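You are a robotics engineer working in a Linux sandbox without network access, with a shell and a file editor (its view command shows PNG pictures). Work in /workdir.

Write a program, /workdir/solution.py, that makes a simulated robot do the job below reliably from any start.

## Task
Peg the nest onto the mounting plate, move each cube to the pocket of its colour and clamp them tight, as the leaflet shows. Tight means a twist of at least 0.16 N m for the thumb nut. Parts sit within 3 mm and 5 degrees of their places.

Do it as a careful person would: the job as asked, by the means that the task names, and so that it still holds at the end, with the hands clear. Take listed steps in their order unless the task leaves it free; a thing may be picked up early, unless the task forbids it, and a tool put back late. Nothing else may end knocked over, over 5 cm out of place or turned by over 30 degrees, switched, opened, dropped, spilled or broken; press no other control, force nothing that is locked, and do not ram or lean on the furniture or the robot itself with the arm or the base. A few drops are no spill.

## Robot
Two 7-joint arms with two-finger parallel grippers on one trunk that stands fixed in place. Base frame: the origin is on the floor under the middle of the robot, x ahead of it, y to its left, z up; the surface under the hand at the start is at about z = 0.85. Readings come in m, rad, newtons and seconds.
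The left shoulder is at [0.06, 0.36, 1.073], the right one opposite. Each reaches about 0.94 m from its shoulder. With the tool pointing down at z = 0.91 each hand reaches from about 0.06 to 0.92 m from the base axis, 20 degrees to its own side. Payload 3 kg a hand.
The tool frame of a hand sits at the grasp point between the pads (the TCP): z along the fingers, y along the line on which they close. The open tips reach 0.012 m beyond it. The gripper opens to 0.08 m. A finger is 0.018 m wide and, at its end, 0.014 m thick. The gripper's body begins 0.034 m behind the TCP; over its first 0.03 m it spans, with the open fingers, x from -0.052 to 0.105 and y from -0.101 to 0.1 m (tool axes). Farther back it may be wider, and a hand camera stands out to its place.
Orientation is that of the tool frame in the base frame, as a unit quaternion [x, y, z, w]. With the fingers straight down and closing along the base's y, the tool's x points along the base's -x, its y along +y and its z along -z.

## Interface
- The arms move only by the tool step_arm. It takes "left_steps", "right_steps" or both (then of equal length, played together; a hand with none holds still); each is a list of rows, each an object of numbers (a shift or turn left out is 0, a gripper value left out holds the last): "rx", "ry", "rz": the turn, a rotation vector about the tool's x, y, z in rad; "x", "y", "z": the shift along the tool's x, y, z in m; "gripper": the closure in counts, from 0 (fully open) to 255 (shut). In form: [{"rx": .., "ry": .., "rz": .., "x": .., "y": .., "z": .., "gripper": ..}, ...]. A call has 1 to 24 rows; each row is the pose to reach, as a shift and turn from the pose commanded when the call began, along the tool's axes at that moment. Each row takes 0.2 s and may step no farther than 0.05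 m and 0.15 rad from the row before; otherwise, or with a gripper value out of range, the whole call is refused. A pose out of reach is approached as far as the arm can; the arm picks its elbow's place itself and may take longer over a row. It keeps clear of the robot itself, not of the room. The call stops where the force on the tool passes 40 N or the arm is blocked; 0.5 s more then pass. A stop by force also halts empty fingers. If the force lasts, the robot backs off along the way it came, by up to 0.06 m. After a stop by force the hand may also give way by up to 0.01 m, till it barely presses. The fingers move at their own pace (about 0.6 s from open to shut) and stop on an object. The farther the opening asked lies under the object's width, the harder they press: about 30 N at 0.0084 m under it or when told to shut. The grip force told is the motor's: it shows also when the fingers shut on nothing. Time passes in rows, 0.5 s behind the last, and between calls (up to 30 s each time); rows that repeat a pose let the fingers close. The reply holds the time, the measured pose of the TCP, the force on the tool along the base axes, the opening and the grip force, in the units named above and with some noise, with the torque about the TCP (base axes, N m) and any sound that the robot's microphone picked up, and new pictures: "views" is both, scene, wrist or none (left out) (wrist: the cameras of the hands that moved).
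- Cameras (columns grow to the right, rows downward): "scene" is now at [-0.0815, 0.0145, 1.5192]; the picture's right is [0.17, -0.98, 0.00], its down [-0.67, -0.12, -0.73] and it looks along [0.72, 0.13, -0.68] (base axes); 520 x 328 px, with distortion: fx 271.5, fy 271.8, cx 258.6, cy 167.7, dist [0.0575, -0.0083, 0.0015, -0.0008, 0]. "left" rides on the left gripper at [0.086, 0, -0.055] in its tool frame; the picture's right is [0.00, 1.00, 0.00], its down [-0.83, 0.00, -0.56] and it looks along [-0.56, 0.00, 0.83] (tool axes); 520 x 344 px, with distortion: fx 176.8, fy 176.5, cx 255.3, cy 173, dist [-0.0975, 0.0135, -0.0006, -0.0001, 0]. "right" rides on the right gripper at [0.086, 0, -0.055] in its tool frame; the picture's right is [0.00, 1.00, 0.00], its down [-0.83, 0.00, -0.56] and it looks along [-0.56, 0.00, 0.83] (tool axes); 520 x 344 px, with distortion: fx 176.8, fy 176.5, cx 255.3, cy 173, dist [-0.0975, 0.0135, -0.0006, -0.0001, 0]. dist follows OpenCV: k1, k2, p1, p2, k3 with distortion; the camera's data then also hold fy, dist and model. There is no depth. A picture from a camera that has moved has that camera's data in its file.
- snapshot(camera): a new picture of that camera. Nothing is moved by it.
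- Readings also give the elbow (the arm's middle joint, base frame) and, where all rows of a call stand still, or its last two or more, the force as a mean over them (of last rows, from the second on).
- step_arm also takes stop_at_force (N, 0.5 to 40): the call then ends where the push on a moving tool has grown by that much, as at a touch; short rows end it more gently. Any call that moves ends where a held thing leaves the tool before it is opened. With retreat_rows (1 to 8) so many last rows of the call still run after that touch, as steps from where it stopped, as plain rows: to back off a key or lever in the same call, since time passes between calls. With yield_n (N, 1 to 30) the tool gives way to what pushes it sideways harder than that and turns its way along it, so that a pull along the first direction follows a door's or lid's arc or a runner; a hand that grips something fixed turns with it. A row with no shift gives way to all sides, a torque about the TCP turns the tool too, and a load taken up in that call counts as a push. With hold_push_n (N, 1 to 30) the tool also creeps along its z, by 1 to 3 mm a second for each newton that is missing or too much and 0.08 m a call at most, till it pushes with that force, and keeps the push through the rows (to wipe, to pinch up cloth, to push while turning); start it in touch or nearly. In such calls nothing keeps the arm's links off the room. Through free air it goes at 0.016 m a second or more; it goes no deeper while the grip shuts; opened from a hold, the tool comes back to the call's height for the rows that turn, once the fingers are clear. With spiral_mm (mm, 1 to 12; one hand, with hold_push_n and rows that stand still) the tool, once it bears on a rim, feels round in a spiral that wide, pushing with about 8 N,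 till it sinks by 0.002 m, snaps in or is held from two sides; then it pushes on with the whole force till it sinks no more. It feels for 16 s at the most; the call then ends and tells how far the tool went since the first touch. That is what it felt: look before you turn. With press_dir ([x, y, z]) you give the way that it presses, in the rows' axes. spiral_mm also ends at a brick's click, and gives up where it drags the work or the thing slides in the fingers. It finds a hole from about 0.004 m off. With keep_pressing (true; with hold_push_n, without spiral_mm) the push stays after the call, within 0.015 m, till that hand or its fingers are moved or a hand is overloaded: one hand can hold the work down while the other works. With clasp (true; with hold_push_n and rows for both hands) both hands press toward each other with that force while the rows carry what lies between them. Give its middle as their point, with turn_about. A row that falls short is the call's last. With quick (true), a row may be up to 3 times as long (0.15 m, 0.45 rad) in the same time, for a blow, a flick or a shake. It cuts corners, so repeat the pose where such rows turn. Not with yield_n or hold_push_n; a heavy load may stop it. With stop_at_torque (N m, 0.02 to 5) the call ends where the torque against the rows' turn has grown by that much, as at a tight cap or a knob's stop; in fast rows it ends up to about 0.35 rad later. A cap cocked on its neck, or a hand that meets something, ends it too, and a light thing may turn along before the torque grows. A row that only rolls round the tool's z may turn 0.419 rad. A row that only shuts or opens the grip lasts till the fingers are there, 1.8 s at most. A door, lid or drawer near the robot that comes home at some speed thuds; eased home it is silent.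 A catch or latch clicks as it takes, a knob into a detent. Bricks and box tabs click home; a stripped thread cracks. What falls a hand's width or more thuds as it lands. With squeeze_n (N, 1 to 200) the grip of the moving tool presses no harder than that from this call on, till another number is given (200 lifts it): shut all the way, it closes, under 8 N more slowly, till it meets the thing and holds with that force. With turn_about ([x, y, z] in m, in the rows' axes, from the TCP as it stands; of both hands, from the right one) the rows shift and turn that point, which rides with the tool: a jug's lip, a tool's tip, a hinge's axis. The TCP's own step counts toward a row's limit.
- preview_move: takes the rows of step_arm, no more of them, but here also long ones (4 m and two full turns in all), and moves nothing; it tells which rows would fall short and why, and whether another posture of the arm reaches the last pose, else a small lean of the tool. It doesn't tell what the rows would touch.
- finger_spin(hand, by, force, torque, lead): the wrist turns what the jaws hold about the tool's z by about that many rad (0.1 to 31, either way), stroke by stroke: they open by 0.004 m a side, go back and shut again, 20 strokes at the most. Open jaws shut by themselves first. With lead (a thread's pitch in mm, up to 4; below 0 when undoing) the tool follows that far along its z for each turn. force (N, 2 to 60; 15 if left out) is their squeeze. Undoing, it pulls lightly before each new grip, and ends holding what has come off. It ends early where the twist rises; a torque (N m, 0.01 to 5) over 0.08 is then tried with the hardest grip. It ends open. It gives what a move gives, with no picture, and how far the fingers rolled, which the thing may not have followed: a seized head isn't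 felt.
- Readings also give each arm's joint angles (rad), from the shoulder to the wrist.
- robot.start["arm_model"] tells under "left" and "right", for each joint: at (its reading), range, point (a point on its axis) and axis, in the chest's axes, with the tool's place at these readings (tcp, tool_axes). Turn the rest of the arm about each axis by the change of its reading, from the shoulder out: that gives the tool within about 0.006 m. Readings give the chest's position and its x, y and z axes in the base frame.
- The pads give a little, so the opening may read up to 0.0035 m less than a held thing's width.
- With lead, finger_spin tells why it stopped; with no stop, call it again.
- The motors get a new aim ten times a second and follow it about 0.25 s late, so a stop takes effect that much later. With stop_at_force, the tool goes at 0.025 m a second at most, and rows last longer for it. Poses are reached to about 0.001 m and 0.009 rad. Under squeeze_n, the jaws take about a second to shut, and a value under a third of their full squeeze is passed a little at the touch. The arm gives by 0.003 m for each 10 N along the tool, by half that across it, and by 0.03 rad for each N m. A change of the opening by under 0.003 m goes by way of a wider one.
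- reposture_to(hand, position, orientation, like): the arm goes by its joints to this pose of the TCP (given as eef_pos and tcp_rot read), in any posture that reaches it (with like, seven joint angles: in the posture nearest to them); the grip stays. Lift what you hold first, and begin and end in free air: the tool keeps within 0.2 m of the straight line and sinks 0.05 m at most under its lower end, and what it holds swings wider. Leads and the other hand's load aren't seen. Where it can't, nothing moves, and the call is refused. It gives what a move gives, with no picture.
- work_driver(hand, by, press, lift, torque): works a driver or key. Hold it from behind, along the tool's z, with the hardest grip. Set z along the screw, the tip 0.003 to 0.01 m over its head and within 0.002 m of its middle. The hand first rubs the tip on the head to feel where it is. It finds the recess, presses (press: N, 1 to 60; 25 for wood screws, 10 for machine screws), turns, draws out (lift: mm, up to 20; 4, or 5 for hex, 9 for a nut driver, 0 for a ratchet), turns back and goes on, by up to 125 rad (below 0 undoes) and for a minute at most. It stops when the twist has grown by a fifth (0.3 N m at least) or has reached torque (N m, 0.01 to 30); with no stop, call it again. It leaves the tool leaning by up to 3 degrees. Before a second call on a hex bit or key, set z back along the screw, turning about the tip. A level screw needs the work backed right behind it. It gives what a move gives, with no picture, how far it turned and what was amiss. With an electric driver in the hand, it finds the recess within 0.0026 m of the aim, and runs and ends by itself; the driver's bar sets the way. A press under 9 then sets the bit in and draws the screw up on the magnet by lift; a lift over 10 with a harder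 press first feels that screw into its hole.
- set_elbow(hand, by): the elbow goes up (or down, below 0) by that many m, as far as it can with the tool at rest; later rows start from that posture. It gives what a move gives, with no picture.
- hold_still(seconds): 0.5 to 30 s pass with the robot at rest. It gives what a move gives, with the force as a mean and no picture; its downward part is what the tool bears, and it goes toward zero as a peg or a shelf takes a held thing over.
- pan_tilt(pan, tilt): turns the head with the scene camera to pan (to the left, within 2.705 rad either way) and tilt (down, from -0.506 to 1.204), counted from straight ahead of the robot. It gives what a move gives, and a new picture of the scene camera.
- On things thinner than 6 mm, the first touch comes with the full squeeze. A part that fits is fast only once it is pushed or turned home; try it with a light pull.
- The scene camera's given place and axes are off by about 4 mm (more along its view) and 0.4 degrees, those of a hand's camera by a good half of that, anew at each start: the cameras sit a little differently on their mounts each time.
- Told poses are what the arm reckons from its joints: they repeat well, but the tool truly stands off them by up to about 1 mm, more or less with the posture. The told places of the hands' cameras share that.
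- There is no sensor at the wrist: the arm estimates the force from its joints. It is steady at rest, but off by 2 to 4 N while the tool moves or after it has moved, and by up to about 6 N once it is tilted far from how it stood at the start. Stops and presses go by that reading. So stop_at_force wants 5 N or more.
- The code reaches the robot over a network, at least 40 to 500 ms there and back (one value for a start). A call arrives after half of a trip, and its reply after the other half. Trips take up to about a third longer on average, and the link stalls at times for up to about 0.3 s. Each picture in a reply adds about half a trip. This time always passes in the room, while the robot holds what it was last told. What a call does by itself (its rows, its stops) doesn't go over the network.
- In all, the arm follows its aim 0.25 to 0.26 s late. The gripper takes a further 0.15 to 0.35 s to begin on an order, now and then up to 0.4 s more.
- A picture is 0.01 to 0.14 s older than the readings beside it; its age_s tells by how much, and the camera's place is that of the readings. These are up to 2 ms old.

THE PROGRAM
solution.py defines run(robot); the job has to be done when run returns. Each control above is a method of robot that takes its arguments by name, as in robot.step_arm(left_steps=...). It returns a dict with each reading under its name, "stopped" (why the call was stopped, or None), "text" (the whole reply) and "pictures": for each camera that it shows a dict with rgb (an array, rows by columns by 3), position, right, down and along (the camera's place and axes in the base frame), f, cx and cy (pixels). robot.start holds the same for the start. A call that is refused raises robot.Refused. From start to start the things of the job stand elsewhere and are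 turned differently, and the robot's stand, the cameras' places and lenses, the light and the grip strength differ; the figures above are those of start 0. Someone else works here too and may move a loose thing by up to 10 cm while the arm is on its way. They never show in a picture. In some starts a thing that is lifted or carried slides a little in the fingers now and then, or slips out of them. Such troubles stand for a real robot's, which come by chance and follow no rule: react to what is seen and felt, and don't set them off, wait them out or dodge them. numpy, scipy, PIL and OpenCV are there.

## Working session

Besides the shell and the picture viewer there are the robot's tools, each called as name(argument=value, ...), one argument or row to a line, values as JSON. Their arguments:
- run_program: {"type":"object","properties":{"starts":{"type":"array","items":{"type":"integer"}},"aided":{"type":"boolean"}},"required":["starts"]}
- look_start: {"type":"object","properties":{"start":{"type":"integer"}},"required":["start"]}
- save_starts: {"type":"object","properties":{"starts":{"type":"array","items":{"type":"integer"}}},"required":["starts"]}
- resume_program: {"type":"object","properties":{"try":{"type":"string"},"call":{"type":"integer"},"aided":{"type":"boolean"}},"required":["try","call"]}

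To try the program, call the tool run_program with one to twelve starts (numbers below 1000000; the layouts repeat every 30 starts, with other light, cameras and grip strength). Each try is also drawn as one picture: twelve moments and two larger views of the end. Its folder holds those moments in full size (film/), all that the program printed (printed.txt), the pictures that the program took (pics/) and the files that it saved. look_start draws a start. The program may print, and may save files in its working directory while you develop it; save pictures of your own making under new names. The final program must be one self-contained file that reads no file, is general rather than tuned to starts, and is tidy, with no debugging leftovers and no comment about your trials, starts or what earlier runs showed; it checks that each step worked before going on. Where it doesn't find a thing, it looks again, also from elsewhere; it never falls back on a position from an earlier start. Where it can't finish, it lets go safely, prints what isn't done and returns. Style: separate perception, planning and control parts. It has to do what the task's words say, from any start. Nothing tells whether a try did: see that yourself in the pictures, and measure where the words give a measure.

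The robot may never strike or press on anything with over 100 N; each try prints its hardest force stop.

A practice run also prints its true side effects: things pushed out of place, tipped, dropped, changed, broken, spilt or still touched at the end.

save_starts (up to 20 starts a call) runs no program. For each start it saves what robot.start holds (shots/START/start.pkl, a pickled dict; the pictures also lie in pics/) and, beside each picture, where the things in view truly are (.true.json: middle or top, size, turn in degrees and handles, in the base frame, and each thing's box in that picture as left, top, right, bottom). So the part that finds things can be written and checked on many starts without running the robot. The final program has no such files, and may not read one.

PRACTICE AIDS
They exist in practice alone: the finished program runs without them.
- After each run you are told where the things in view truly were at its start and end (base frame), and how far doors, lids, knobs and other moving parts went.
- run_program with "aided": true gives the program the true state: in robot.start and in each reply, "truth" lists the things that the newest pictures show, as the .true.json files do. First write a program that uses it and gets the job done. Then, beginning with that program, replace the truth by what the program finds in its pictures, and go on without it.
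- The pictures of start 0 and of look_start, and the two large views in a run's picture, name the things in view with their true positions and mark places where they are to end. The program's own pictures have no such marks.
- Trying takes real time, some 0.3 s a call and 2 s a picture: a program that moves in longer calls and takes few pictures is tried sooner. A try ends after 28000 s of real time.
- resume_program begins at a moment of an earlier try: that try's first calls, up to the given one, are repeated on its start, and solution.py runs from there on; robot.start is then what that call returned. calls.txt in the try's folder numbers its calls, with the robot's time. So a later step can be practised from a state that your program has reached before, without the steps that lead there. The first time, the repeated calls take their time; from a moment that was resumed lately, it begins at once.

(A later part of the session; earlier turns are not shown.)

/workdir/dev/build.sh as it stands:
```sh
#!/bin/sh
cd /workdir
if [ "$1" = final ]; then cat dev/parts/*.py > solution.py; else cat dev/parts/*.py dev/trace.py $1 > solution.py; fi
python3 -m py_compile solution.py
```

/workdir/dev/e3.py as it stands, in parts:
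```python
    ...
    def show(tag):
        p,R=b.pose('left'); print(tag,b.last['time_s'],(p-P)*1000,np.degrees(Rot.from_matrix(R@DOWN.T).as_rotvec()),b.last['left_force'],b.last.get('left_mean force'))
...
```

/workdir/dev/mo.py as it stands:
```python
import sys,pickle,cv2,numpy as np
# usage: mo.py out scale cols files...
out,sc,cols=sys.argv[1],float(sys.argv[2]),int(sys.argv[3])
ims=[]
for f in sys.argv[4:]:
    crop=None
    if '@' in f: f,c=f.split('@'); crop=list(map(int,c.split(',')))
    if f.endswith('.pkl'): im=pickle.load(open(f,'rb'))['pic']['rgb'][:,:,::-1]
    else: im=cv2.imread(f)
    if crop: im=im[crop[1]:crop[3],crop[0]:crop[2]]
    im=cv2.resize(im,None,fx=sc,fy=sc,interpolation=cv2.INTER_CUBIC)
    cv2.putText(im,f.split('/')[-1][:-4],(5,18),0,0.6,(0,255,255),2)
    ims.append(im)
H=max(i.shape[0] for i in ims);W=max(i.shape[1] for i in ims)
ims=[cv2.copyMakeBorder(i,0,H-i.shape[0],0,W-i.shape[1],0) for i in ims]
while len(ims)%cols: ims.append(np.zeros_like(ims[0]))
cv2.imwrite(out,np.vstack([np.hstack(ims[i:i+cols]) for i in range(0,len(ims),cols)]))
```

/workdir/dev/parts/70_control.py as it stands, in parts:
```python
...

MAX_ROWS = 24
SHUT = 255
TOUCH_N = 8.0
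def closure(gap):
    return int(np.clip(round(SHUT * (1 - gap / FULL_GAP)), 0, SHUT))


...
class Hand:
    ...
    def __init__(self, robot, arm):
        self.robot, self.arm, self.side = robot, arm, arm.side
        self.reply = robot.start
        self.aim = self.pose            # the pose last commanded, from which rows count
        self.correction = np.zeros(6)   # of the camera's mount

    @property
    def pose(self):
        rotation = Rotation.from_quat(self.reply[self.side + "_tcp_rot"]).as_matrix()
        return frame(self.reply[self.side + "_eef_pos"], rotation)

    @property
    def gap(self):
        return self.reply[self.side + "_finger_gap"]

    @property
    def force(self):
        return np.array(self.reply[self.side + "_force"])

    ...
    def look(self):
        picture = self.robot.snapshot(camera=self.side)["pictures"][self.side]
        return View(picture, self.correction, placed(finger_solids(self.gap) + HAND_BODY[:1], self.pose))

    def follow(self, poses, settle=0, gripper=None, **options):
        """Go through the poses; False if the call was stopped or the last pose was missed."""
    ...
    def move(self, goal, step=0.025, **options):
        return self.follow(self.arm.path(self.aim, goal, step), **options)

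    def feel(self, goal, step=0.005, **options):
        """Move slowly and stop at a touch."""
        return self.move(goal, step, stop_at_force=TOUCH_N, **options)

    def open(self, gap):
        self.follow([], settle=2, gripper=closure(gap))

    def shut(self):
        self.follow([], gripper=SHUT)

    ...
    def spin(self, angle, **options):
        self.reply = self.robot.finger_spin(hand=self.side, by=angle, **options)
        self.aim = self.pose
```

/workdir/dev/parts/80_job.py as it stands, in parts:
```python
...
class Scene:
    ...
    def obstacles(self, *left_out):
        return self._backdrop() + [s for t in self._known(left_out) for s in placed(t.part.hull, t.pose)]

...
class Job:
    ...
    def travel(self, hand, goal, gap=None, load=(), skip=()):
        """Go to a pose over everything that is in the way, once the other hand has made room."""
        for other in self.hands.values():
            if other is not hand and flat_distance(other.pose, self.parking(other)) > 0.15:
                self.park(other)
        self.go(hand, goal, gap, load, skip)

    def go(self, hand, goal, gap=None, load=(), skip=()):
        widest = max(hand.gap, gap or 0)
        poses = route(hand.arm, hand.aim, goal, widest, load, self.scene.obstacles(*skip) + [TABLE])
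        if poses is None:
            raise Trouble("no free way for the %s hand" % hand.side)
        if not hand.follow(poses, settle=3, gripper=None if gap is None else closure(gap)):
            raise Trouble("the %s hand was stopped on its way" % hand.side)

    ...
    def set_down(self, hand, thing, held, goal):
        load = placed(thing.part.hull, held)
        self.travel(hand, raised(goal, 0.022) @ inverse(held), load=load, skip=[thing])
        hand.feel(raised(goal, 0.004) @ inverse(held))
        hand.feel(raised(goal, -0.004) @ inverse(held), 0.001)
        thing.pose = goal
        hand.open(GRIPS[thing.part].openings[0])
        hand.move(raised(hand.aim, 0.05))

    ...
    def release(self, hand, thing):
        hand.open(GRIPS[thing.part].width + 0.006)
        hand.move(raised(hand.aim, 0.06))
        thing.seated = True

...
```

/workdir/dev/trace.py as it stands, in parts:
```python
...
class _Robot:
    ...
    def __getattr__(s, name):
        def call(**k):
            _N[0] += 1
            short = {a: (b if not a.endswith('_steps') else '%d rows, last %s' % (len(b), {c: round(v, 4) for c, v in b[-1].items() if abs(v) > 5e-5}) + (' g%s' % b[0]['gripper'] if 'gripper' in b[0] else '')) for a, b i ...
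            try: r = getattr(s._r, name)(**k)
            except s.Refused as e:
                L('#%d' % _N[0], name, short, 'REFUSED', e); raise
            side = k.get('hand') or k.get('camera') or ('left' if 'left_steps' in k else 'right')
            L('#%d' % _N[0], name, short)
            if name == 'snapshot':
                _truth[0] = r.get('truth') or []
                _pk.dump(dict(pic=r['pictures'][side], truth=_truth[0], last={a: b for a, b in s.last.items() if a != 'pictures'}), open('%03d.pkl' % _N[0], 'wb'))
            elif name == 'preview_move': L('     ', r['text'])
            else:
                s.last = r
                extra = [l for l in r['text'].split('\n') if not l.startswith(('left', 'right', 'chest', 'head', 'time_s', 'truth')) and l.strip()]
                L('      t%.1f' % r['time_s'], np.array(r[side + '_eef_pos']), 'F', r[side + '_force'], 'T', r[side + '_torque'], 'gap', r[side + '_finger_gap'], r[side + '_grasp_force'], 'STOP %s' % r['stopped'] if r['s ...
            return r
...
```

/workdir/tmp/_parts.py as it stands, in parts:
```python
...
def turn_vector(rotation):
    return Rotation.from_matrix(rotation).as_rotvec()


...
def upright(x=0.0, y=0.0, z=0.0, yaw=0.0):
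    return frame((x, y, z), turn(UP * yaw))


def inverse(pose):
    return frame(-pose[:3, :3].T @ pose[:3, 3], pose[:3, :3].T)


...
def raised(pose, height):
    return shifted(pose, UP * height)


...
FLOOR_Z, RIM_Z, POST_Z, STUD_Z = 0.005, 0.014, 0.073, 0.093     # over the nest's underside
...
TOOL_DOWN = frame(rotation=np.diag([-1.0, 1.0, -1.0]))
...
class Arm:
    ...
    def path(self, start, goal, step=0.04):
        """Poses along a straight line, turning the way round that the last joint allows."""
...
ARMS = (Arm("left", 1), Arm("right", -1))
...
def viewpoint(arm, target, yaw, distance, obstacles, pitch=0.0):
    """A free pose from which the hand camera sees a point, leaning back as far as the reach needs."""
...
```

```bash
cd /workdir && cut -c1-260 runs/011_start18/log.txt | grep -v '^ *off' | head -150
```

```text
#1 step_arm {'left_steps': "12 rows, last {'x': 0.1551, 'y': 0.1903, 'z': 0.0321, 'ry': 0.002}"}
      t3.1 [0.4498 0.4798 1.1498] F [0.3, 0.7, -1.0] T [0.0, 0.13, 0.01] gap 0.0799 0.0  
#2 snapshot {'camera': 'left'}
#3 step_arm {'right_steps': "12 rows, last {'x': 0.1733, 'y': -0.1851, 'z': -0.0434, 'ry': -0.002, 'rz': 0.002}"}
      t6.5 [ 0.4493 -0.48    1.1497] F [0.6, 1.1, -0.9] T [-0.29, 0.03, 0.09] gap 0.0799 0.1  
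#4 snapshot {'camera': 'right'}
#5 step_arm {'left_steps': "16 rows, last {'x': -0.17, 'y': -0.33}"}
      t10.7 [0.6194 0.1497 1.1499] F [-0.2, 0.1, -0.9] T [0.12, 0.21, 0.0] gap 0.0799 0.1  
#6 snapshot {'camera': 'left'}
#7 step_arm {'left_steps': "16 rows, last {'x': 0.17, 'y': 0.33}"}
      t14.9 [0.4495 0.4798 1.1499] F [-0.3, 0.5, -0.3] T [0.03, -0.03, -0.11] gap 0.0799 0.1  
#8 step_arm {'right_steps': "13 rows, last {'x': -0.17, 'y': 0.21}"}
      t18.1 [ 0.6196 -0.2702  1.1502] F [2.1, 2.6, -1.4] T [-0.37, 0.4, 0.06] gap 0.0799 0.0  
#9 snapshot {'camera': 'right'}
   fit mounting plate (0.6146 0.0016 0.8659 y-0.2 t0.4) d [-0.4  0.6  0.9] q 0.98/0.95 n106  
#10 step_arm {'right_steps': "15 rows, last {'x': 0.0221, 'y': 0.2836, 'z': 0.1817, 'rz': 0.6222}"}
      t22.8 [0.5981 0.0134 0.9684] F [2.3, 2.0, -1.5] T [-0.11, 0.32, -0.08] gap 0.0799 0.0  
#11 snapshot {'camera': 'right'}
   fit mounting plate (0.6150 -0.0009 0.8631 y-0.4 t0.2) d [ 1.4 -1.6 -1.9] q 0.92/1.00 n133  
#12 step_arm {'right_steps': "12 rows, last {'x': -0.0131, 'y': -0.0191, 'rz': -1.2}"}
      t26.4 [ 0.5974 -0.0102  0.9681] F [0.7, 1.2, -1.0] T [-0.2, 0.27, 0.04] gap 0.0799 0.1  
#13 snapshot {'camera': 'right'}
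   fit mounting plate (0.6143 -0.0005 0.8636 y-0.3 t0.4) d [ 2.7  2.9 -1.4] q 0.92/1.00 n134  
#14 step_arm {'right_steps': "6 rows, last {'x': -0.0312, 'z': -0.0015, 'ry': 0.3}"}
      t28.6 [0.6236 0.0074 0.9699] F [1.1, 3.3, 0.4] T [-0.45, 0.16, 0.25] gap 0.0799 0.0  
#15 snapshot {'camera': 'right'}
   fit mounting plate (0.6138 -0.0005 0.8642 y-0.3 t0.5) d [-1.8  0.9 -0.8] q 0.86/1.00 n133  
#16 step_arm {'right_steps': "13 rows, last {'x': 0.0203, 'y': -0.0173, 'z': 0.0078, 'rx': 0.15, 'ry': -0.2745, 'rz': -0.9922}"}
      t32.3 [ 0.6142 -0.019   0.9687] F [1.0, 2.3, 0.1] T [-0.29, 0.24, 0.06] gap 0.0799 0.1  
#17 snapshot {'camera': 'right'}
   fit mounting plate (0.6139 -0.0014 0.8649 y-0.3 t0.1) d [ 0.3 -0.  -0.1] q 0.95/0.90 n134  
#18 step_arm {'right_steps': "13 rows, last {'x': -0.015, 'y': -0.0198, 'rz': -1.3}"}
      t36.0 [ 0.6348 -0.0042  0.9684] F [0.2, 0.3, -1.7] T [-0.19, 0.05, -0.01] gap 0.0799 0.1  
#19 snapshot {'camera': 'right'}
   fit mounting plate (0.6141 -0.0023 0.8650 y-0.5 t0.1) d [0.5 1.1 0. ] q 0.89/0.98 n134  
   calib 5 [ 0.0004 -0.0004  0.0005 -0.0022 -0.0059 -0.0009] (0.6142 -0.0014 0.8644 y-0.4 t0.0)
#20 step_arm {'right_steps': "24 rows, last {'x': -0.0538, 'y': 0.5078, 'z': -0.1817, 'rz': 2.8778}"}
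      t41.8 [ 0.4495 -0.48    1.1504] F [1.7, 2.3, -0.2] T [-0.36, 0.19, -0.09] gap 0.0799 0.1  
#21 step_arm {'left_steps': "22 rows, last {'x': -0.1475, 'y': -0.4933, 'z': 0.1832, 'rz': -0.6222}"}
      t46.9 [ 0.5972 -0.0133  0.9671] F [-1.1, 0.5, 0.0] T [0.04, -0.1, -0.01] gap 0.0799 0.1  
#22 snapshot {'camera': 'left'}
   fit mounting plate (0.6147 0.0011 0.8569 y-0.3 t0.4) d [ 3.5  3.5 -8.1] q 0.94/1.00 n132  
#23 step_arm {'left_steps': "12 rows, last {'x': -0.0131, 'y': 0.0191, 'rz': 1.2}"}
      t50.3 [0.5964 0.0095 0.9671] F [0.4, 0.2, -1.0] T [0.07, 0.09, -0.05] gap 0.0799 0.1  
#24 snapshot {'camera': 'left'}
   fit mounting plate (0.6162 -0.0016 0.8560 y-0.5 t0.4) d [ 5.  -3.2 -9. ] q 0.93/1.00 n128  
#25 step_arm {'left_steps': "6 rows, last {'x': -0.0312, 'z': -0.0015, 'ry': 0.3}"}
      t52.6 [ 0.6228 -0.0073  0.9682] F [-0.7, 1.4, 0.8] T [0.05, 0.09, -0.07] gap 0.0799 0.1  
#26 snapshot {'camera': 'left'}
   fit mounting plate (0.6140 -0.0000 0.8561 y-0.3 t0.3) d [ 2.8 -1.6 -8.9] q 0.93/1.00 n128  
#27 step_arm {'left_steps': "13 rows, last {'x': 0.0203, 'y': 0.0173, 'z': 0.0078, 'rx': -0.15, 'ry': -0.2745, 'rz': 0.9922}"}
      t56.4 [0.6136 0.0191 0.9672] F [-1.0, -0.6, -0.5] T [0.12, -0.09, 0.0] gap 0.0799 0.1  
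#28 snapshot {'camera': 'left'}
   fit mounting plate (0.6148 -0.0031 0.8569 y-0.5 t0.2) d [ 1.6 -4.7 -8.1] q 0.98/1.00 n132  
#29 step_arm {'left_steps': "13 rows, last {'x': -0.015, 'y': 0.0198, 'rz': 1.3}"}
      t60.0 [0.6333 0.0038 0.9667] F [-1.0, -0.2, 0.6] T [0.28, 0.09, 0.02] gap 0.0799 0.0  
#30 snapshot {'camera': 'left'}
   fit mounting plate (0.6118 -0.0025 0.8568 y-0.3 t0.4) d [-5.4 -2.1 -8.2] q 0.96/1.00 n132  
   calib 5 [-0.0007  0.0014 -0.0072 -0.0071 -0.0015 -0.0015] (0.6137 -0.0010 0.8648 y-0.3 t0.0)
   fit tray (0.6589 0.3083 0.8544 y-0.5 t0.5) d [-2.1 -4.7  4.4] q 0.58/0.35 n617  err [-1.2 -1.7  4.4] dyaw -0.5 truetilt 0
   fit nest (0.5982 0.1744 0.8602 y-49.8 t0.8) d [-0.   0.1 -0.8] q 0.84/1.00 n200  err [-0.4  0.9 -3.3] dyaw 0.2 truetilt 1
   fit cross clamp (0.6743 0.3640 0.8563 y42.4 t1.3) d [-0.3 -0.   4.3] q 0.81/0.93 n207  err [-0.8 -1.2  2.3] dyaw 0.4 truetilt 0
   fit thumb nut (0.5284 0.3511 0.8480 y-0.0 t6.2) d [ 1.4  0.1 -2. ] q 0.70/1.00 n75  err [ 0.8  1.7 -2. ] dyaw 1.0 truetilt 0
   fit blue cube (0.7447 -0.3903 0.8469 y65.6 t0.0) d [ 2.  -2.2 -3.1] q 0.87/1.00 n84  err [-1.3 -1.3 -3.1] dyaw -0.4 truetilt 0
   fit blue cube (0.7448 -0.3904 0.8467 y65.4 t0.0) d [ 2.1 -2.3 -3.3] q 0.87/0.00 n84  err [-1.2 -1.4 -3.3] dyaw -0.6 truetilt 0
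   fit blue cube (0.7242 -0.1444 0.8482 y72.1 t0.0) d [ 2.   0.2 -1.8] q 0.72/1.00 n108  err [ 0.2  0.6 -1.8] dyaw -0.9 truetilt 0
   fit red cube (0.5199 -0.3138 0.8470 y87.9 t0.2) d [-0.8 -2.1 -3. ] q 0.94/1.00 n84  err [-1.   0.3 -3. ] dyaw -0.1 truetilt 0
   fit white cube (0.5990 -0.3864 0.8490 y55.1 t0.1) d [ 0.2 -0.1 -1. ] q 0.75/1.00 n108  err [-1.1 -0.4 -1. ] dyaw 0.1 truetilt 0
#31 step_arm {'left_steps': "12 rows, last {'x': 0.0114, 'y': -0.1751, 'z': -0.0304, 'rx': -0.0004, 'ry': -0.0151, 'rz': -1.2227} g96"}
      t72.8 [0.599  0.1759 0.9972] F [-0.5, 0.3, 0.5] T [0.11, 0.02, -0.01] gap 0.05 0.1  
#32 snapshot {'camera': 'left'}
   fit nest (0.5975 0.1728 0.8633 y-50.1 t0.9) d [-0.7 -1.6  3.2] q 0.91/0.94 n226  err [-1.  -0.8 -0.2] dyaw -0.1 truetilt 1
#33 step_arm {'left_steps': "2 rows, last {'x': -0.0019, 'y': -0.0001, 'z': 0.0188, 'rx': 0.0043, 'ry': 0.0014, 'rz': 0.0052}"}
      t74.2 [0.5986 0.1742 0.9784] F [-0.5, -0.9, 0.9] T [0.22, -0.01, 0.02] gap 0.05 0.1  
#34 step_arm {'left_steps': "14 rows, last {'z': 0.05}", 'stop_at_force': 8.0}
      t77.7 [0.5984 0.1729 0.9285] F [-0.4, 1.2, -0.3] T [-0.11, -0.01, -0.06] gap 0.05 0.0  
#35 step_arm {'left_steps': "1 rows, last {'gripper': 255} g255"}
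      t79.2 [0.5984 0.1729 0.9286] F [-0.9, 0.8, -0.4] T [-0.1, -0.13, -0.07] gap 0.0119 26.0  
#36 step_arm {'left_steps': "12 rows, last {'x': -0.1731, 'y': 0.0308, 'z': -0.0483, 'rx': -0.0189, 'ry': 0.0013, 'rz': -0.8635}"}
      t82.3 [ 0.6134 -0.0015  0.9781] F [-2.1, -0.1, -2.9] T [0.02, -0.05, -0.07] gap 0.0119 25.6  
#37 snapshot {'camera': 'left'}
   fit nest (0.6128 -0.0008 0.9135 y-1.3 t0.3) d [-0.4  0.8  0.7] q 0.92/1.00 n260 inhand err [-0.4  0.3  1. ] dyaw -0.3 truetilt 0
#38 step_arm {'left_steps': "7 rows, last {'x': -0.0006, 'z': 0.0367, 'rx': 0.0039, 'ry': -0.0018, 'rz': -0.0107}"}
      t84.9 [ 0.6141 -0.0021  0.9414] F [-2.2, -0.2, -1.4] T [0.12, -0.01, 0.12] gap 0.0119 25.6  
#39 step_arm {'left_steps': "11 rows, last {'x': 0.0001, 'z': 0.015}", 'stop_at_force': 8.0}
      t87.8 [ 0.6148 -0.0022  0.9293] F [-3.0, 1.0, 4.5] T [0.33, 0.18, 0.05] gap 0.0119 26.2  
#40 step_arm {'left_steps': '10 rows, last {}', 'hold_push_n': 20}
      t90.5 [ 0.6152 -0.0026  0.9291] F [-3.9, 1.0, 17.0] T [0.03, -0.13, 0.02] gap 0.0119 25.8  
#41 step_arm {'left_steps': "3 rows, last {'z': -0.002}", 'stop_at_force': 6}
      t91.8 [ 0.6152 -0.0026  0.9291] F [-3.5, 1.0, 15.3] T [0.27, 0.1, 0.02] gap 0.0119 26.1  
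#42 step_arm {'left_steps': '10 rows, last {}', 'hold_push_n': 20}
      t94.5 [ 0.6152 -0.0026  0.9291] F [-4.4, 1.8, 18.3] T [0.18, -0.01, 0.02] gap 0.0119 26.2  
#43 step_arm {'left_steps': '3 rows, last {} g198'}
      t97.0 [ 0.6151 -0.0026  0.9291] F [-2.3, -0.7, -0.6] T [0.18, -0.09, 0.03] gap 0.018 0.0  
#44 step_arm {'left_steps': "3 rows, last {'x': -0.0009, 'z': -0.06}"}
      t98.3 [ 0.6147 -0.0022  0.9786] F [-0.8, 0.9, -1.7] T [0.03, 0.05, -0.01] gap 0.018 0.0  
#45 step_arm {'left_steps': "22 rows, last {'x': 0.4572, 'y': 0.2234, 'z': -0.1735, 'rx': -0.0021, 'ry': 0.0041, 'rz': -0.7877}"}
      t103.6 [0.4498 0.4805 1.1488] F [0.2, 0.0, -0.9] T [0.02, 0.29, 0.05] gap 0.018 0.0  
#46 step_arm {'right_steps': "19 rows, last {'x': -0.2741, 'y': 0.3356, 'z': 0.1848, 'ry': -0.0007, 'rz': -1.2581} g0"}
      t108.1 [ 0.7239 -0.1447  0.9653] F [1.0, 2.3, 0.3] T [-0.34, 0.04, 0.17] gap 0.0799 0.0  
#47 snapshot {'camera': 'right'}
   fit blue cube (0.7241 -0.1444 0.8488 y71.7 t0.4) d [-0.1 -0.   0.6] q 0.96/1.00 n140  err [ 0.1  0.7 -1.2] dyaw -1.3 truetilt 0
#48 step_arm {'right_steps': "2 rows, last {'x': -0.0006, 'y': 0.0001, 'z': 0.0214, 'rx': 0.0003, 'ry': 0.0069, 'rz': 0.0066}"}
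      t109.6 [ 0.7242 -0.1441  0.9437] F [1.1, 2.0, -1.3] T [-0.3, 0.07, -0.12] gap 0.0799 0.0  
#49 step_arm {'right_steps': "13 rows, last {'z': 0.05}", 'stop_at_force': 8.0}
      t112.8 [ 0.724  -0.1446  0.8941] F [1.9, 1.4, -0.3] T [-0.22, 0.28, 0.22] gap 0.0799 0.0  
#50 step_arm {'right_steps': "1 rows, last {'gripper': 255} g255"}
      t114.8 [ 0.724  -0.1447  0.894 ] F [2.2, 0.7, -0.3] T [-0.14, 0.32, 0.19] gap 0.0496 26.3  
#51 step_arm {'right_steps': "19 rows, last {'x': -0.1449, 'y': 0.1267, 'z': -0.0712, 'rx': 0.003, 'ry': -0.0037, 'rz': -0.3144}"}
      t119.4 [0.6497 0.0331 0.9639] F [0.1, 2.4, -0.1] T [-0.41, -0.16, 0.14] gap 0.0496 26.4  
#52 snapshot {'camera': 'right'}
   fit blue cube (0.6491 0.0335 0.9197 y89.5 t0.6) d [-0.6 -0.2  1. ] q 0.78/1.00 n180 inhand err [-0.8  0.3 -0.3] dyaw -0.5 truetilt 0
   fit nest (0.6135 -0.0016 0.8644 y-0.5 t0.1) d [-0.2 -0.6 -0. ] q 0.85/0.95 n304  err [-1.5  0.3 -0.1] dyaw -0.5 truetilt 0
#53 step_arm {'right_steps': "7 rows, last {'x': 0.0001, 'y': -0.0001, 'z': 0.0373, 'rx': 0.0056, 'ry': 0.0051, 'rz': 0.007}"}
      t121.9 [0.6494 0.0326 0.9268] F [1.3, 2.1, 0.4] T [-0.37, 0.23, 0.12] gap 0.0496 25.7  
#54 step_arm {'right_steps': "11 rows, last {'x': -0.0001, 'y': 0.0001, 'z': 0.016}", 'stop_at_force': 8.0}
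      t124.9 [0.6502 0.0336 0.915 ] F [-0.7, 1.1, 6.4] T [-0.44, 0.35, 0.13] gap 0.0496 26.5  
#55 step_arm {'right_steps': '3 rows, last {} g77'}
      t127.0 [0.6502 0.0336 0.9151] F [1.8, 2.4, -0.6] T [-0.29, 0.17, 0.09] gap 0.0558 0.1  
#56 step_arm {'right_steps': "3 rows, last {'x': 0.0005, 'y': -0.0005, 'z': -0.06}"}
      t128.2 [0.6498 0.033  0.9707] F [0.8, 0.8, -0.1] T [-0.22, 0.15, 0.17] gap 0.0558 0.0  
#57 step_arm {'right_steps': "22 rows, last {'x': 0.4224, 'y': -0.0999, 'z': 0.0111, 'rx': -0.009, 'ry': -0.0058, 'rz': 0.4137} g0"}
      t133.4 [ 0.7435 -0.3906  0.9646] F [1.0, 2.1, -0.1] T [-0.27, 0.14, 0.04] gap 0.0796 0.1  
#58 snapshot {'camera': 'right'}
   fit blue cube (0.7459 -0.3882 0.8482 y65.8 t0.5) d [1.2 2.1 1.3] q 0.99/1.00 n140  err [-0.2  0.6 -1.8] dyaw -0.2 truetilt 0
#59 step_arm {'right_steps': "2 rows, last {'x': -0.0015, 'y': -0.0003, 'z': 0.0207, 'rx': -0.001, 'ry': -0.0099, 'rz': -0.0038}"}
      t134.8 [ 0.745  -0.3894  0.9431] F [1.1, 1.5, 0.3] T [-0.31, 0.16, 0.09] gap 0.0796 0.1  
#60 step_arm {'right_steps': "14 rows, last {'z': 0.05}", 'stop_at_force': 8.0}
      t138.4 [ 0.7455 -0.3891  0.8938] F [1.9, 2.3, -0.9] T [-0.26, 0.29, -0.13] gap 0.0796 0.1  
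#61 step_arm {'right_steps': "1 rows, last {'gripper': 255} g255"}
      t140.4 [ 0.7454 -0.389   0.8933] F [0.3, 2.2, -0.7] T [-0.17, 0.17, 0.0] gap 0.0496 25.9  
#62 step_arm {'right_steps': "24 rows, last {'x': -0.3179, 'y': 0.3259, 'z': -0.0881, 'rx': -0.0009, 'ry': 0.0114, 'rz': -0.4173}"}
      t146.0 [0.5784 0.0339 0.9845] F [1.0, 2.2, 0.1] T [-0.28, 0.17, 0.1] gap 0.0496 26.0  
#63 step_arm {'right_steps': "4 rows, last {'z': 0.0204}"}
      t147.4 [0.5782 0.0337 0.9639] F [1.2, 0.7, -0.6] T [-0.12, 0.24, 0.13] gap 0.0496 26.4  
#64 snapshot {'camera': 'right'}
   fit blue cube (0.5781 0.0344 0.9202 y89.0 t0.6) d [-0.2  0.   1.5] q 0.84/1.00 n182 inhand err [ 0.1  0.1 -0.8] dyaw -1.0 truetilt 0
   fit nest (0.6145 -0.0019 0.8640 y-0.5 t0.0) d [ 0.8 -0.8 -0.4] q 0.84/1.00 n266  err [-0.5  0.1 -0.5] dyaw -0.5 truetilt 0
#65 step_arm {'right_steps': "7 rows, last {'x': 0.0004, 'y': -0.0011, 'z': 0.0382, 'ry': 0.0069, 'rz': -0.0066}"}
      t149.9 [0.5795 0.0332 0.926 ] F [1.8, 2.0, -0.4] T [-0.24, 0.22, 0.12] gap 0.0496 26.3  
#66 step_arm {'right_steps': "11 rows, last {'x': -0.0001, 'z': 0.016}", 'stop_at_force': 8.0}
      t152.8 [0.5803 0.0333 0.9141] F [0.5, -1.2, 6.3] T [0.08, 0.03, 0.17] gap 0.0496 25.7  
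#67 step_arm {'right_steps': '3 rows, last {} g77'}
      t155.0 [0.5804 0.0333 0.9142] F [1.8, 1.4, -0.1] T [-0.27, 0.18, 0.1] gap 0.0558 0.0  
#68 step_arm {'right_steps': "3 rows, last {'x': 0.0005, 'z': -0.06}"}
      t156.3 [0.5795 0.0327 0.97  ] F [1.1, 1.9, -1.8] T [-0.37, 0.02, -0.02] gap 0.0558 0.1  
#69 step_arm {'right_steps': "17 rows, last {'x': 0.3469, 'y': 0.0601, 'z': 0.0089, 'rx': -0.0009, 'ry': -0.0061, 'rz': 0.0392} g0"}
      t160.6 [ 0.5196 -0.3137  0.9642] F [0.7, 2.6, 0.1] T [-0.29, 0.01, 0.01] gap 0.0796 0.0  
#70 snapshot {'camera': 'right'}
   fit red cube (0.5209 -0.3131 0.8488 y87.1 t0.6) d [0.9 0.7 1.9] q 1.00/1.00 n140  err [-0.1  1.1 -1.2] dyaw -0.9 truetilt 0
```

```bash
cd /workdir && cut -c1-260 runs/011_start18/log.txt | sed -n '/^#84/,$p'
```

```text
#84 step_arm {'right_steps': "1 rows, last {'gripper': 255} g255"}
      t192.5 [ 0.5989 -0.3864  0.8928] F [0.6, 2.6, 0.1] T [-0.36, 0.21, 0.24] gap 0.0496 25.8  
         off [-1.1  0.4 -1.2] [ 0.22  0.26 -0.37]
#85 step_arm {'right_steps': "24 rows, last {'x': -0.2733, 'y': 0.2207, 'z': -0.0666, 'rx': -0.0098, 'ry': 0.0089, 'rz': -0.6019}"}
      t198.1 [ 0.577  -0.036   0.9623] F [2.1, 2.0, -1.0] T [-0.21, 0.37, -0.01] gap 0.0496 25.7  
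         off [ 0.1  0.7 -0.3] [ 0.21  0.39 -0.09]
#86 snapshot {'camera': 'right'}
   fit white cube (0.5765 -0.0360 0.9198 y88.7 t1.0) d [-1.3 -0.5  1.3] q 0.97/0.74 n184 inhand err [-0.3 -0.6 -0.2] dyaw -0.3 truetilt 1
   fit nest (0.6158 -0.0008 0.8645 y-0.4 t0.0) d [2.1 0.2 0. ] q 1.00/0.97 n32  err [ 0.8  0.2 -0. ] dyaw -0.4 truetilt 0
#87 step_arm {'right_steps': "7 rows, last {'y': -0.0036, 'z': 0.0376, 'rx': 0.0006, 'ry': -0.0191, 'rz': -0.0151}"}
      t200.5 [ 0.58   -0.0364  0.9247] F [1.3, 2.7, 0.2] T [-0.48, 0.31, -0.07] gap 0.0496 26.2  
         off [-0.3  0.3 -0.2] [0.33 0.2  0.02]
#88 step_arm {'right_steps': "11 rows, last {'x': 0.0003, 'y': -0.0001, 'z': 0.016}", 'stop_at_force': 8.0}
      t203.5 [ 0.5799 -0.0366  0.9139] F [0.2, 2.1, 1.3] T [-0.35, -0.03, 0.09] gap 0.0496 26.7 STOP stopped in row 11 (right hand): the force on the tool changed by as much as was asked; the commanded pose now lies on the row's line, as far along as the tool 
         off [0. 0. 0.] [0. 0. 0.]
#89 step_arm {'right_steps': '3 rows, last {} g77'}
      t205.2 [ 0.5799 -0.0366  0.9139] F [0.2, 2.2, 1.1] T [-0.34, -0.03, 0.15] gap 0.0558 0.0  
         off [0. 0. 0.] [0. 0. 0.]
#90 step_arm {'right_steps': "3 rows, last {'x': -0.0012, 'y': 0.0003, 'z': -0.06}"}
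      t206.4 [ 0.5798 -0.0367  0.9733] F [2.3, 1.5, -1.1] T [-0.13, 0.15, 0.07] gap 0.0558 0.0  
         off [-0.1 -0.1 -0.6] [0. 0. 0.]
#91 step_arm {'right_steps': "21 rows, last {'x': 0.4398, 'y': 0.1309, 'z': -0.1841, 'rx': 0.02, 'ry': 0.0111, 'rz': 1.5707}"}
      t211.5 [ 0.4507 -0.4805  1.1486] F [0.8, 1.7, 0.2] T [-0.25, 0.1, 0.04] gap 0.0558 0.1  
         off [ 0.7 -0.5 -1.4] [ 0.23  0.   -0.  ]
#92 step_arm {'left_steps': "14 rows, last {'x': -0.2234, 'y': -0.118, 'z': 0.1977, 'rx': -0.0239, 'rz': 0.8303} g64"}
      t215.0 [0.6726 0.3632 0.9505] F [-2.3, 0.4, -0.6] T [0.1, -0.14, -0.04] gap 0.0595 0.0  
         off [-0.8  1.2 -1.8] [-0.02  0.13  0.29]
#93 snapshot {'camera': 'left'}
   fit cross clamp (0.6738 0.3661 0.8546 y41.8 t0.7) d [-0.5  2.1 -1.7] q 0.72/1.00 n289  err [-1.3  1.1  0.6] dyaw -0.2 truetilt 0
#94 step_arm {'left_steps': "2 rows, last {'x': 0.0032, 'y': 0.0019, 'z': 0.0238, 'rx': 0.0117, 'ry': -0.0168, 'rz': 0.0107}"}
      t216.4 [0.6721 0.367  0.9272] F [-1.5, 1.0, -1.5] T [0.0, -0.15, 0.02] gap 0.0595 0.1  
         off [-0.8  0.9 -1.4] [0.18 0.08 0.4 ]
#95 step_arm {'left_steps': "14 rows, last {'z': 0.05}", 'stop_at_force': 8.0}
      t219.9 [0.6729 0.3675 0.8769] F [-1.2, -0.3, 1.9] T [0.25, -0.03, -0.08] gap 0.0595 0.1  
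         off [-0.6  1.4 -1.7] [0.18 0.08 0.4 ]
#96 step_arm {'left_steps': "1 rows, last {'gripper': 255} g255"}
      t221.4 [0.6729 0.3675 0.877 ] F [-1.0, -0.8, 2.0] T [0.32, -0.01, -0.08] gap 0.0275 26.3  
         off [-0.6  1.4 -1.6] [0.18 0.08 0.4 ]
#97 step_arm {'left_steps': "18 rows, last {'x': -0.2334, 'y': -0.2876, 'z': -0.1427, 'rx': 0.0084, 'ry': 0.0109, 'rz': -0.0566}"}
      t225.8 [0.6139 0.0009 1.0181] F [-1.4, 1.2, -0.6] T [-0.07, -0.07, -0.15] gap 0.0275 25.8  
         off [ 0.9  0.6 -2.1] [0.21 0.24 0.28]
#98 snapshot {'camera': 'left'}
   fit cross clamp (0.6153 -0.0009 0.9951 y45.7 t0.2) d [ 0.8 -0.6 -0.6] q 0.68/1.00 n326 inhand err [-0.7  0.   0.1] dyaw 0.7 truetilt 1
   fit nest (0.6137 -0.0010 0.8648 y-0.3 t0.0) d [0. 0. 0.] q 0.00/0.00 n0  err [-1.3 -0.   0.3] dyaw -0.3 truetilt 0
#99 step_arm {'left_steps': "6 rows, last {'x': 0.0008, 'y': -0.0001, 'z': 0.0354, 'rx': 0.002, 'ry': 0.0018, 'rz': 0.013}"}
      t228.1 [0.6132 0.0023 0.9827] F [0.1, 0.9, -2.3] T [0.02, 0.23, 0.08] gap 0.0275 26.0  
         off [ 0.9  1.4 -2.1] [ 0.28 -0.06  0.52]
#100 step_arm {'left_steps': "24 rows, last {'x': -0.0002, 'z': 0.0348}", 'stop_at_force': 8.0}
      t233.7 [0.6129 0.0015 0.9481] F [2.4, 0.7, -2.1] T [-0.1, 0.32, 0.1] gap 0.0275 25.5  
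#101 step_arm {'left_steps': "7 rows, last {'x': -0.0001, 'z': 0.0102}", 'stop_at_force': 8.0}
      t235.9 [0.6134 0.0012 0.944 ] F [1.6, 1.4, -1.4] T [-0.13, 0.33, 0.01] gap 0.0275 25.9 STOP stopped in row 7 (left hand): the force on the tool changed by as much as was asked; the commanded pose now lies on the row's line, as far along as the tool got s
         off [0. 0. 0.] [0. 0. 0.]
#102 step_arm {'left_steps': '3 rows, last {} g147'}
      t237.3 [0.6131 0.0021 0.9438] F [2.6, 0.8, -2.3] T [0.0, 0.34, 0.0] gap 0.0343 0.0  
         off [-0.3  0.9 -0.2] [-0.03  0.51 -0.1 ]
#103 step_arm {'left_steps': "3 rows, last {'x': 0.0001, 'y': 0.0003, 'z': -0.06}"}
      t238.6 [0.6132 0.0015 1.0034] F [-1.3, 2.4, -0.4] T [-0.21, 0.04, -0.11] gap 0.0343 0.0  
         off [-0.2  0.3 -0.6] [-0.03  0.51 -0.1 ]
#104 step_arm {'left_steps': "16 rows, last {'x': 0.3188, 'y': 0.1829, 'z': 0.0673, 'rx': 0.0145, 'ry': -0.1095, 'rz': -0.402} g77"}
      t243.2 [0.5197 0.3578 0.9388] F [-1.1, 0.6, -1.3] T [-0.03, -0.06, 0.11] gap 0.0554 0.0  
         off [-1.1  0.6  0.3] [-0.08  0.35 -0.04]
#105 snapshot {'camera': 'left'}
   fit thumb nut (0.5304 0.3478 0.8430 y0.1 t4.0) d [ 2.  -3.3 -5. ] q 0.72/1.00 n118  err [ 3.2 -1.7 -7. ] dyaw 1.1 truetilt 0
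#106 step_arm {'left_steps': "3 rows, last {'x': -0.0064, 'y': -0.0007, 'z': 0.0275, 'rx': 0.0209, 'ry': 0.056, 'rz': -0.0038}"}
      t244.8 [0.5271 0.3531 0.9121] F [-1.9, 0.4, -3.1] T [-0.02, -0.18, -0.02] gap 0.0554 0.1  
         off [-1.6  0.8  0.3] [ 0.21  0.71 -0.  ]
#107 step_arm {'left_steps': "13 rows, last {'z': 0.05}", 'stop_at_force': 8.0}
      t247.8 [0.528  0.3495 0.8651] F [-0.1, 0.4, 0.0] T [0.12, 0.15, -0.05] gap 0.0554 0.1 STOP stopped in row 11 (left hand): the force on the tool changed by as much as was asked; the commanded pose now lies on the row's line, as far along as the tool got s
         off [0. 0. 0.] [0. 0. 0.]
#108 step_arm {'left_steps': "3 rows, last {'x': -0.0009, 'y': 0.0004, 'z': -0.0688, 'rx': -0.0013, 'ry': -0.0128, 'rz': 0.0007}"}
      t249.0 [0.5276 0.3541 0.9336] F [-0.6, 0.1, -1.3] T [0.18, -0.07, -0.12] gap 0.0554 0.1  
         off [-0.6  0.4 -0.2] [ 0.21  0.12 -0.01]
PRINT the fingers met something beside the thumb nut
Traceback (most recent call last):
  File "solution.py", line 1253, in run
    try: _run(_Robot(robot))
         ~~~~^^^^^^^^^^^^^^^
  File "solution.py", line 1196, in run
    Job(robot).run()
    ~~~~~~~~~~~~~~^^
  File "solution.py", line 1189, in run
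    hand, thing, tool = self.fetch([scene.nut], Seat(scene.nest, upright(z=STUD_Z - 0.002), 0.002))
                        ~~~~~~~~~~^^^^^^^^^^^^^^^^^^^^^^^^^^^^^^^^^^^^^^^^^^^^^^^^^^^^^^^^^^^^^^^^^
  File "solution.py", line 1158, in fetch
    plan, thing = min(plans, key=lambda item: item[0].cost)
                  ~~~^^^^^^^^^^^^^^^^^^^^^^^^^^^^^^^^^^^^^^
ValueError: min() iterable argument is empty
```

```bash
cd /workdir && grep STOP runs/011_start18/log.txt | head -1; cat > dev/show.py <<'E'
from t_lib import *
# usage: show.py scale cols file[@x0,y0,x1,y1]...
E
python3 dev/mo.py tmp/a.png 1.5 2 runs/011_start18/037.pkl runs/011_start18/052.pkl runs/011_start18/086.pkl runs/011_start18/098.pkl;  python3 dev/mo.py tmp/b.png 8 2 runs/011_start18/105.pkl@215,130,305,220 runs/008_start12/nut2.pkl@205,140,315,250
```

```text
      t178.4 [ 0.6508 -0.036   0.9158] F [1.3, 1.1, 0.5] T [-0.09, 0.2, 0.08] gap 0.0496 26.5 STOP stopped in row 11 (right hand): the force on the tool changed by as much as was asked; the commanded pose now lies on the row's line, as far along as the tool got stopped in row 11 (right hand): the force on the tool changed by as much as was asked; the commanded pose now lies on the row's line, as far along as the tool got
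```

View /workdir/tmp/a.png

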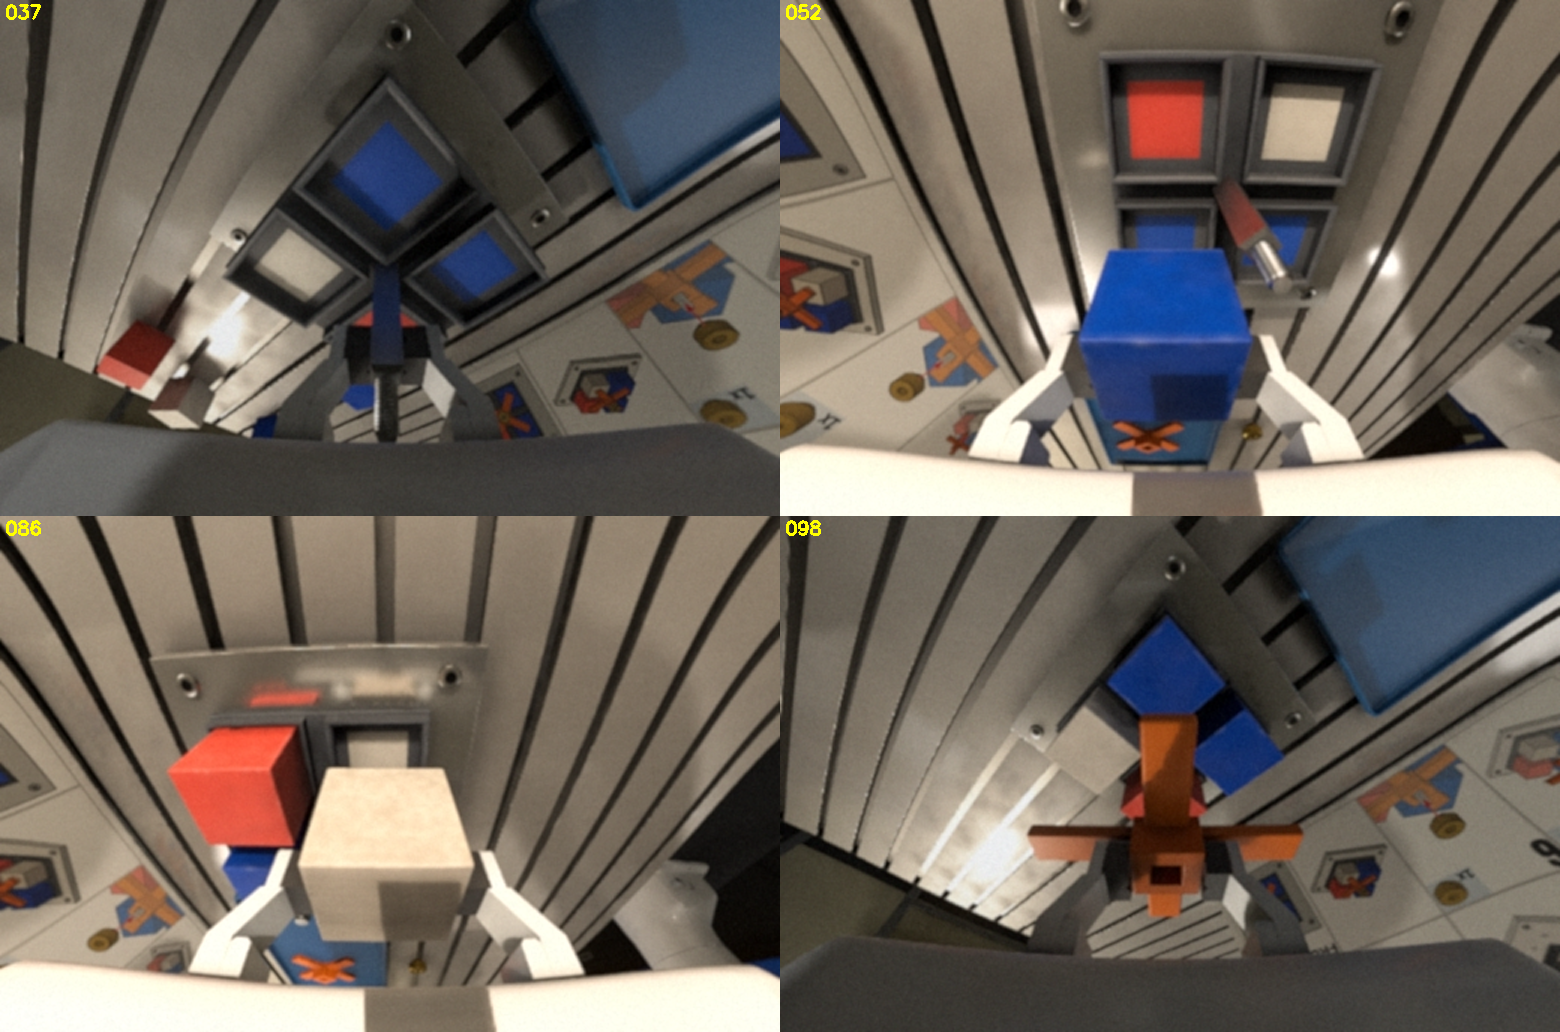

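View /workdir/tmp/b.png

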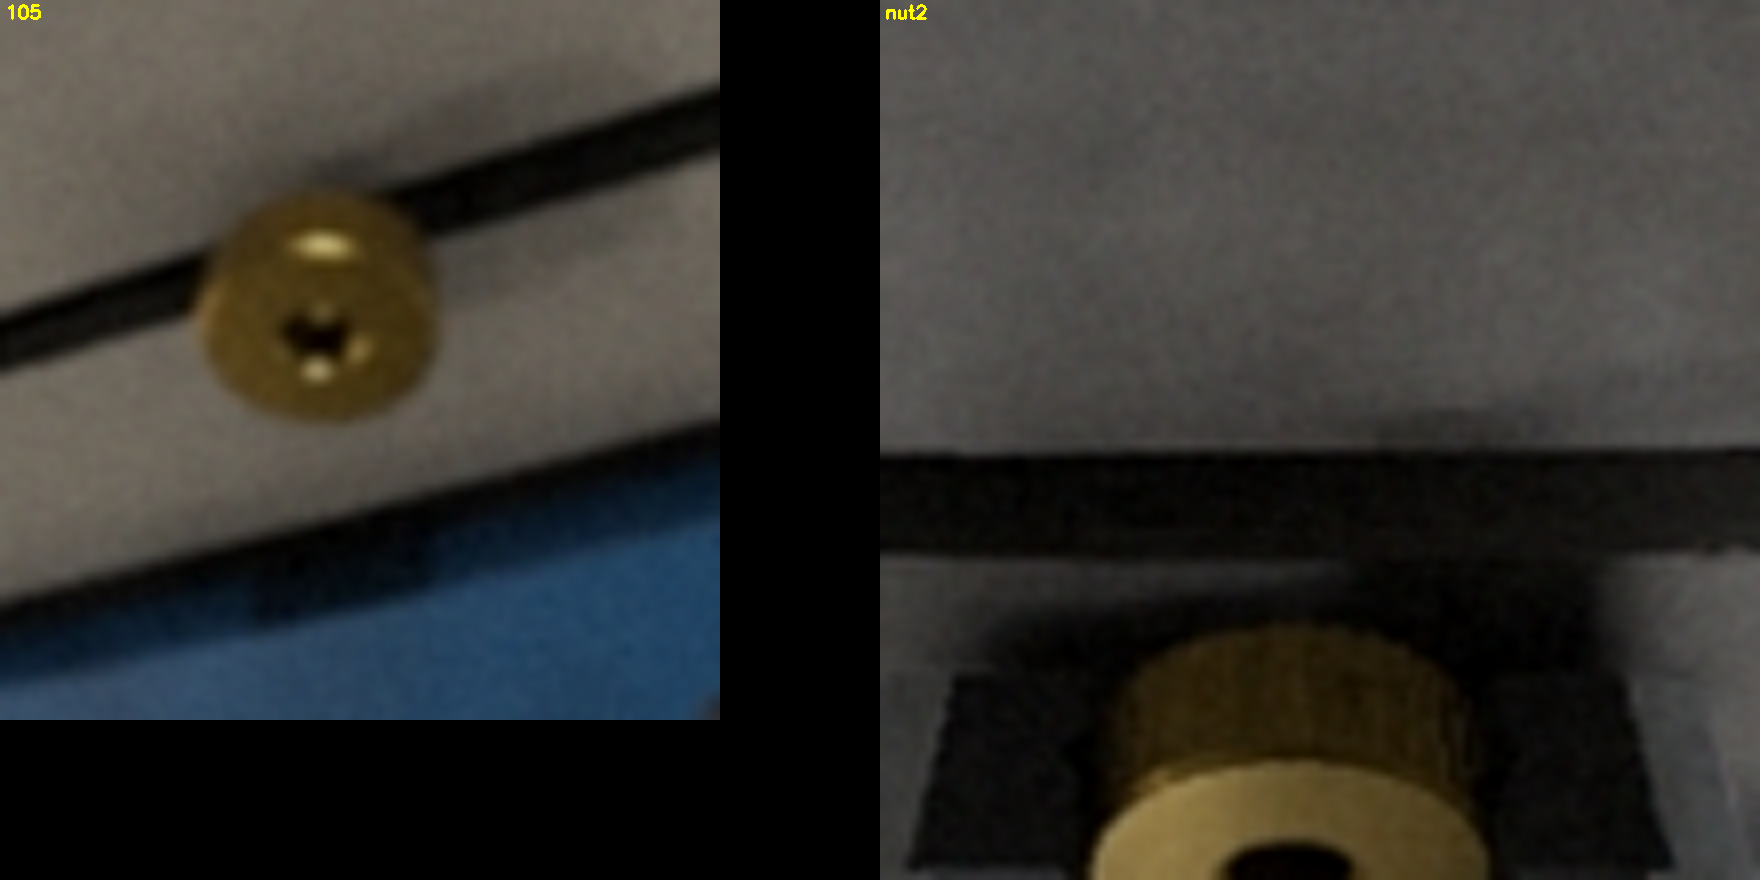

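```bash
cd /workdir && python3 - <<'E'
p='dev/parts/70_control.py'
s=open(p).read()
s=s.replace('''                self.aim = self.pose
                return False
        return True
''','''                self.aim = self.pose
                return False
        return True

    def glide(self, poses, gripper=None):
        """Go through free air and come to rest; there the measured pose tells what is commanded."""
        arrived = self.follow(poses, SETTLE_ROWS, gripper)
        error = inverse(self.aim) @ self.pose
        if np.linalg.norm(error[:3, 3]) > 0.0007 or np.linalg.norm(turn_vector(error[:3, :3])) > 0.004:
            self.aim = self.pose
        return arrived

    def glide_to(self, goal, step=0.02):
        return self.glide(self.arm.path(self.aim, goal, step))
''')
s=s.replace('MAX_ROWS = 24\n','MAX_ROWS, SETTLE_ROWS = 24, 3\n')
open(p,'w').write(s)
p='dev/parts/80_job.py'
s=open(p).read()
s=s.replace('hand.follow(poses, settle=3, gripper=None if gap is None else closure(gap))','hand.glide(poses, None if gap is None else closure(gap))')
s=s.replace('hand.move(raised(hand.aim, 0.06))','hand.glide_to(raised(hand.aim, 0.06))').replace('hand.move(raised(hand.aim, 0.05))','hand.glide_to(raised(hand.aim, 0.05))')
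open(p,'w').write(s)
p='dev/trace.py'
s=open(p).read()
s=s.replace("'STOP %s' % r['stopped'] if r['stopped'] else '', ","")
open(p,'w').write(s)
E
cat > dev/x1.py <<'E'

def _x(robot):
    j = Job(robot); s = j.scene; h = j.hands[ARMS[0]]
    h.correction = np.array([-0.0007, 0.0014, -0.0072, -0.0071, -0.0015, -0.0015])
    s.plate.pose = upright(0.6137, -0.001, 0.8648, -0.005); s.nest.pose = s.plate.pose
    s.nut.pose = upright(0.527, 0.350, 0.85)
    for yaw in (0, 1.5, -1.5):
        j.travel(h, viewpoint(h.arm, np.array([0.614, 0, 0.945]), yaw-0.5, 0.12, s.obstacles())); h.look()
    for yaw in (1.5, -1.5, 0):
        j.travel(h, viewpoint(h.arm, np.array([0.527, 0.35, 0.86]), yaw-0.5, 0.12, s.obstacles()), 0.056); h.look()
    hold = upright(z=0.016, yaw=-0.5) @ TOOL_DOWN
    tool = s.nut.pose @ hold
    h.glide_to(raised(tool, 0.03)); h.feel(tool, settle=3); h.look(); h.shut(); h.look()
    goal = upright(0.6145, -0.001, 0.8648 + STUD_Z, -0.6) @ hold
    j.travel(h, raised(goal, 0.03)); h.look()
    h.glide_to(raised(goal, 0.004)); h.look()
    h.feel(raised(goal, -0.008), 0.001); h.look()
    h.spin(6.3, lead=1.25); h.look()
    h.spin(6.3, lead=1.25); h.look()
_run = _x
E
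dev/build.sh dev/x1.py; head -c 1500 runs/011_start18/calls.txt; grep -n '^103\|^ *103' runs/011_start18/calls.txt | cut -c1-200; tail -7 runs/011_start18/calls.txt | cut -c1-200
```

```text
1 3.1 s step_arm
2 3.2 s snapshot
3 6.5 s step_arm
4 6.7 s snapshot
5 10.7 s step_arm
6 10.8 s snapshot
7 14.9 s step_arm
8 18.1 s step_arm
9 18.3 s snapshot
10 22.8 s step_arm
11 23.1 s snapshot
12 26.4 s step_arm
13 26.6 s snapshot
14 28.6 s step_arm
15 28.9 s snapshot
16 32.3 s step_arm
17 32.5 s snapshot
18 36.0 s step_arm
19 36.1 s snapshot
20 41.8 s step_arm
21 46.9 s step_arm
22 47.1 s snapshot
23 50.3 s step_arm
24 50.5 s snapshot
25 52.6 s step_arm
26 52.8 s snapshot
27 56.4 s step_arm
28 56.5 s snapshot
29 60.0 s step_arm
30 60.2 s snapshot
31 72.8 s step_arm
32 73.0 s snapshot
33 74.2 s step_arm
34 77.7 s step_arm
35 79.2 s step_arm
36 82.3 s step_arm
37 82.5 s snapshot
38 84.9 s step_arm
39 87.8 s step_arm
40 90.5 s step_arm
41 91.8 s step_arm
42 94.5 s step_arm
43 97.0 s step_arm
44 98.3 s step_arm
45 103.6 s step_arm
46 108.1 s step_arm
47 108.3 s snapshot
48 109.6 s step_arm
49 112.8 s step_arm
50 114.8 s step_arm
51 119.4 s step_arm
52 119.5 s snapshot
53 121.9 s step_arm
54 124.9 s step_arm
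55 127.0 s step_arm
56 128.2 s step_arm
57 133.4 s step_arm
58 133.6 s snapshot
59 134.8 s step_arm
60 138.4 s step_arm
61 140.4 s step_arm
62 146.0 s step_arm
63 147.4 s step_arm
64 147.6 s snapshot
65 149.9 s step_arm
66 152.8 s step_arm
67 155.0 s step_arm
68 156.3 s step_arm
69 160.6 s step_arm
70 160.8 s snapshot
71 162.0 s step_arm
72 165.5 s step_arm
73 167.3 s step_arm
74 172.7 s step_arm
75 172.8 s snapshot
76 175.2 s step_arm
77 178.4 s step_arm
78 180.1 s step_a103:103 238.6 s step_arm
102 237.3 s step_arm
103 238.6 s step_arm
104 243.2 s step_arm
105 243.4 s snapshot
106 244.8 s step_arm
107 247.8 s step_arm
108 249.0 s step_arm
```

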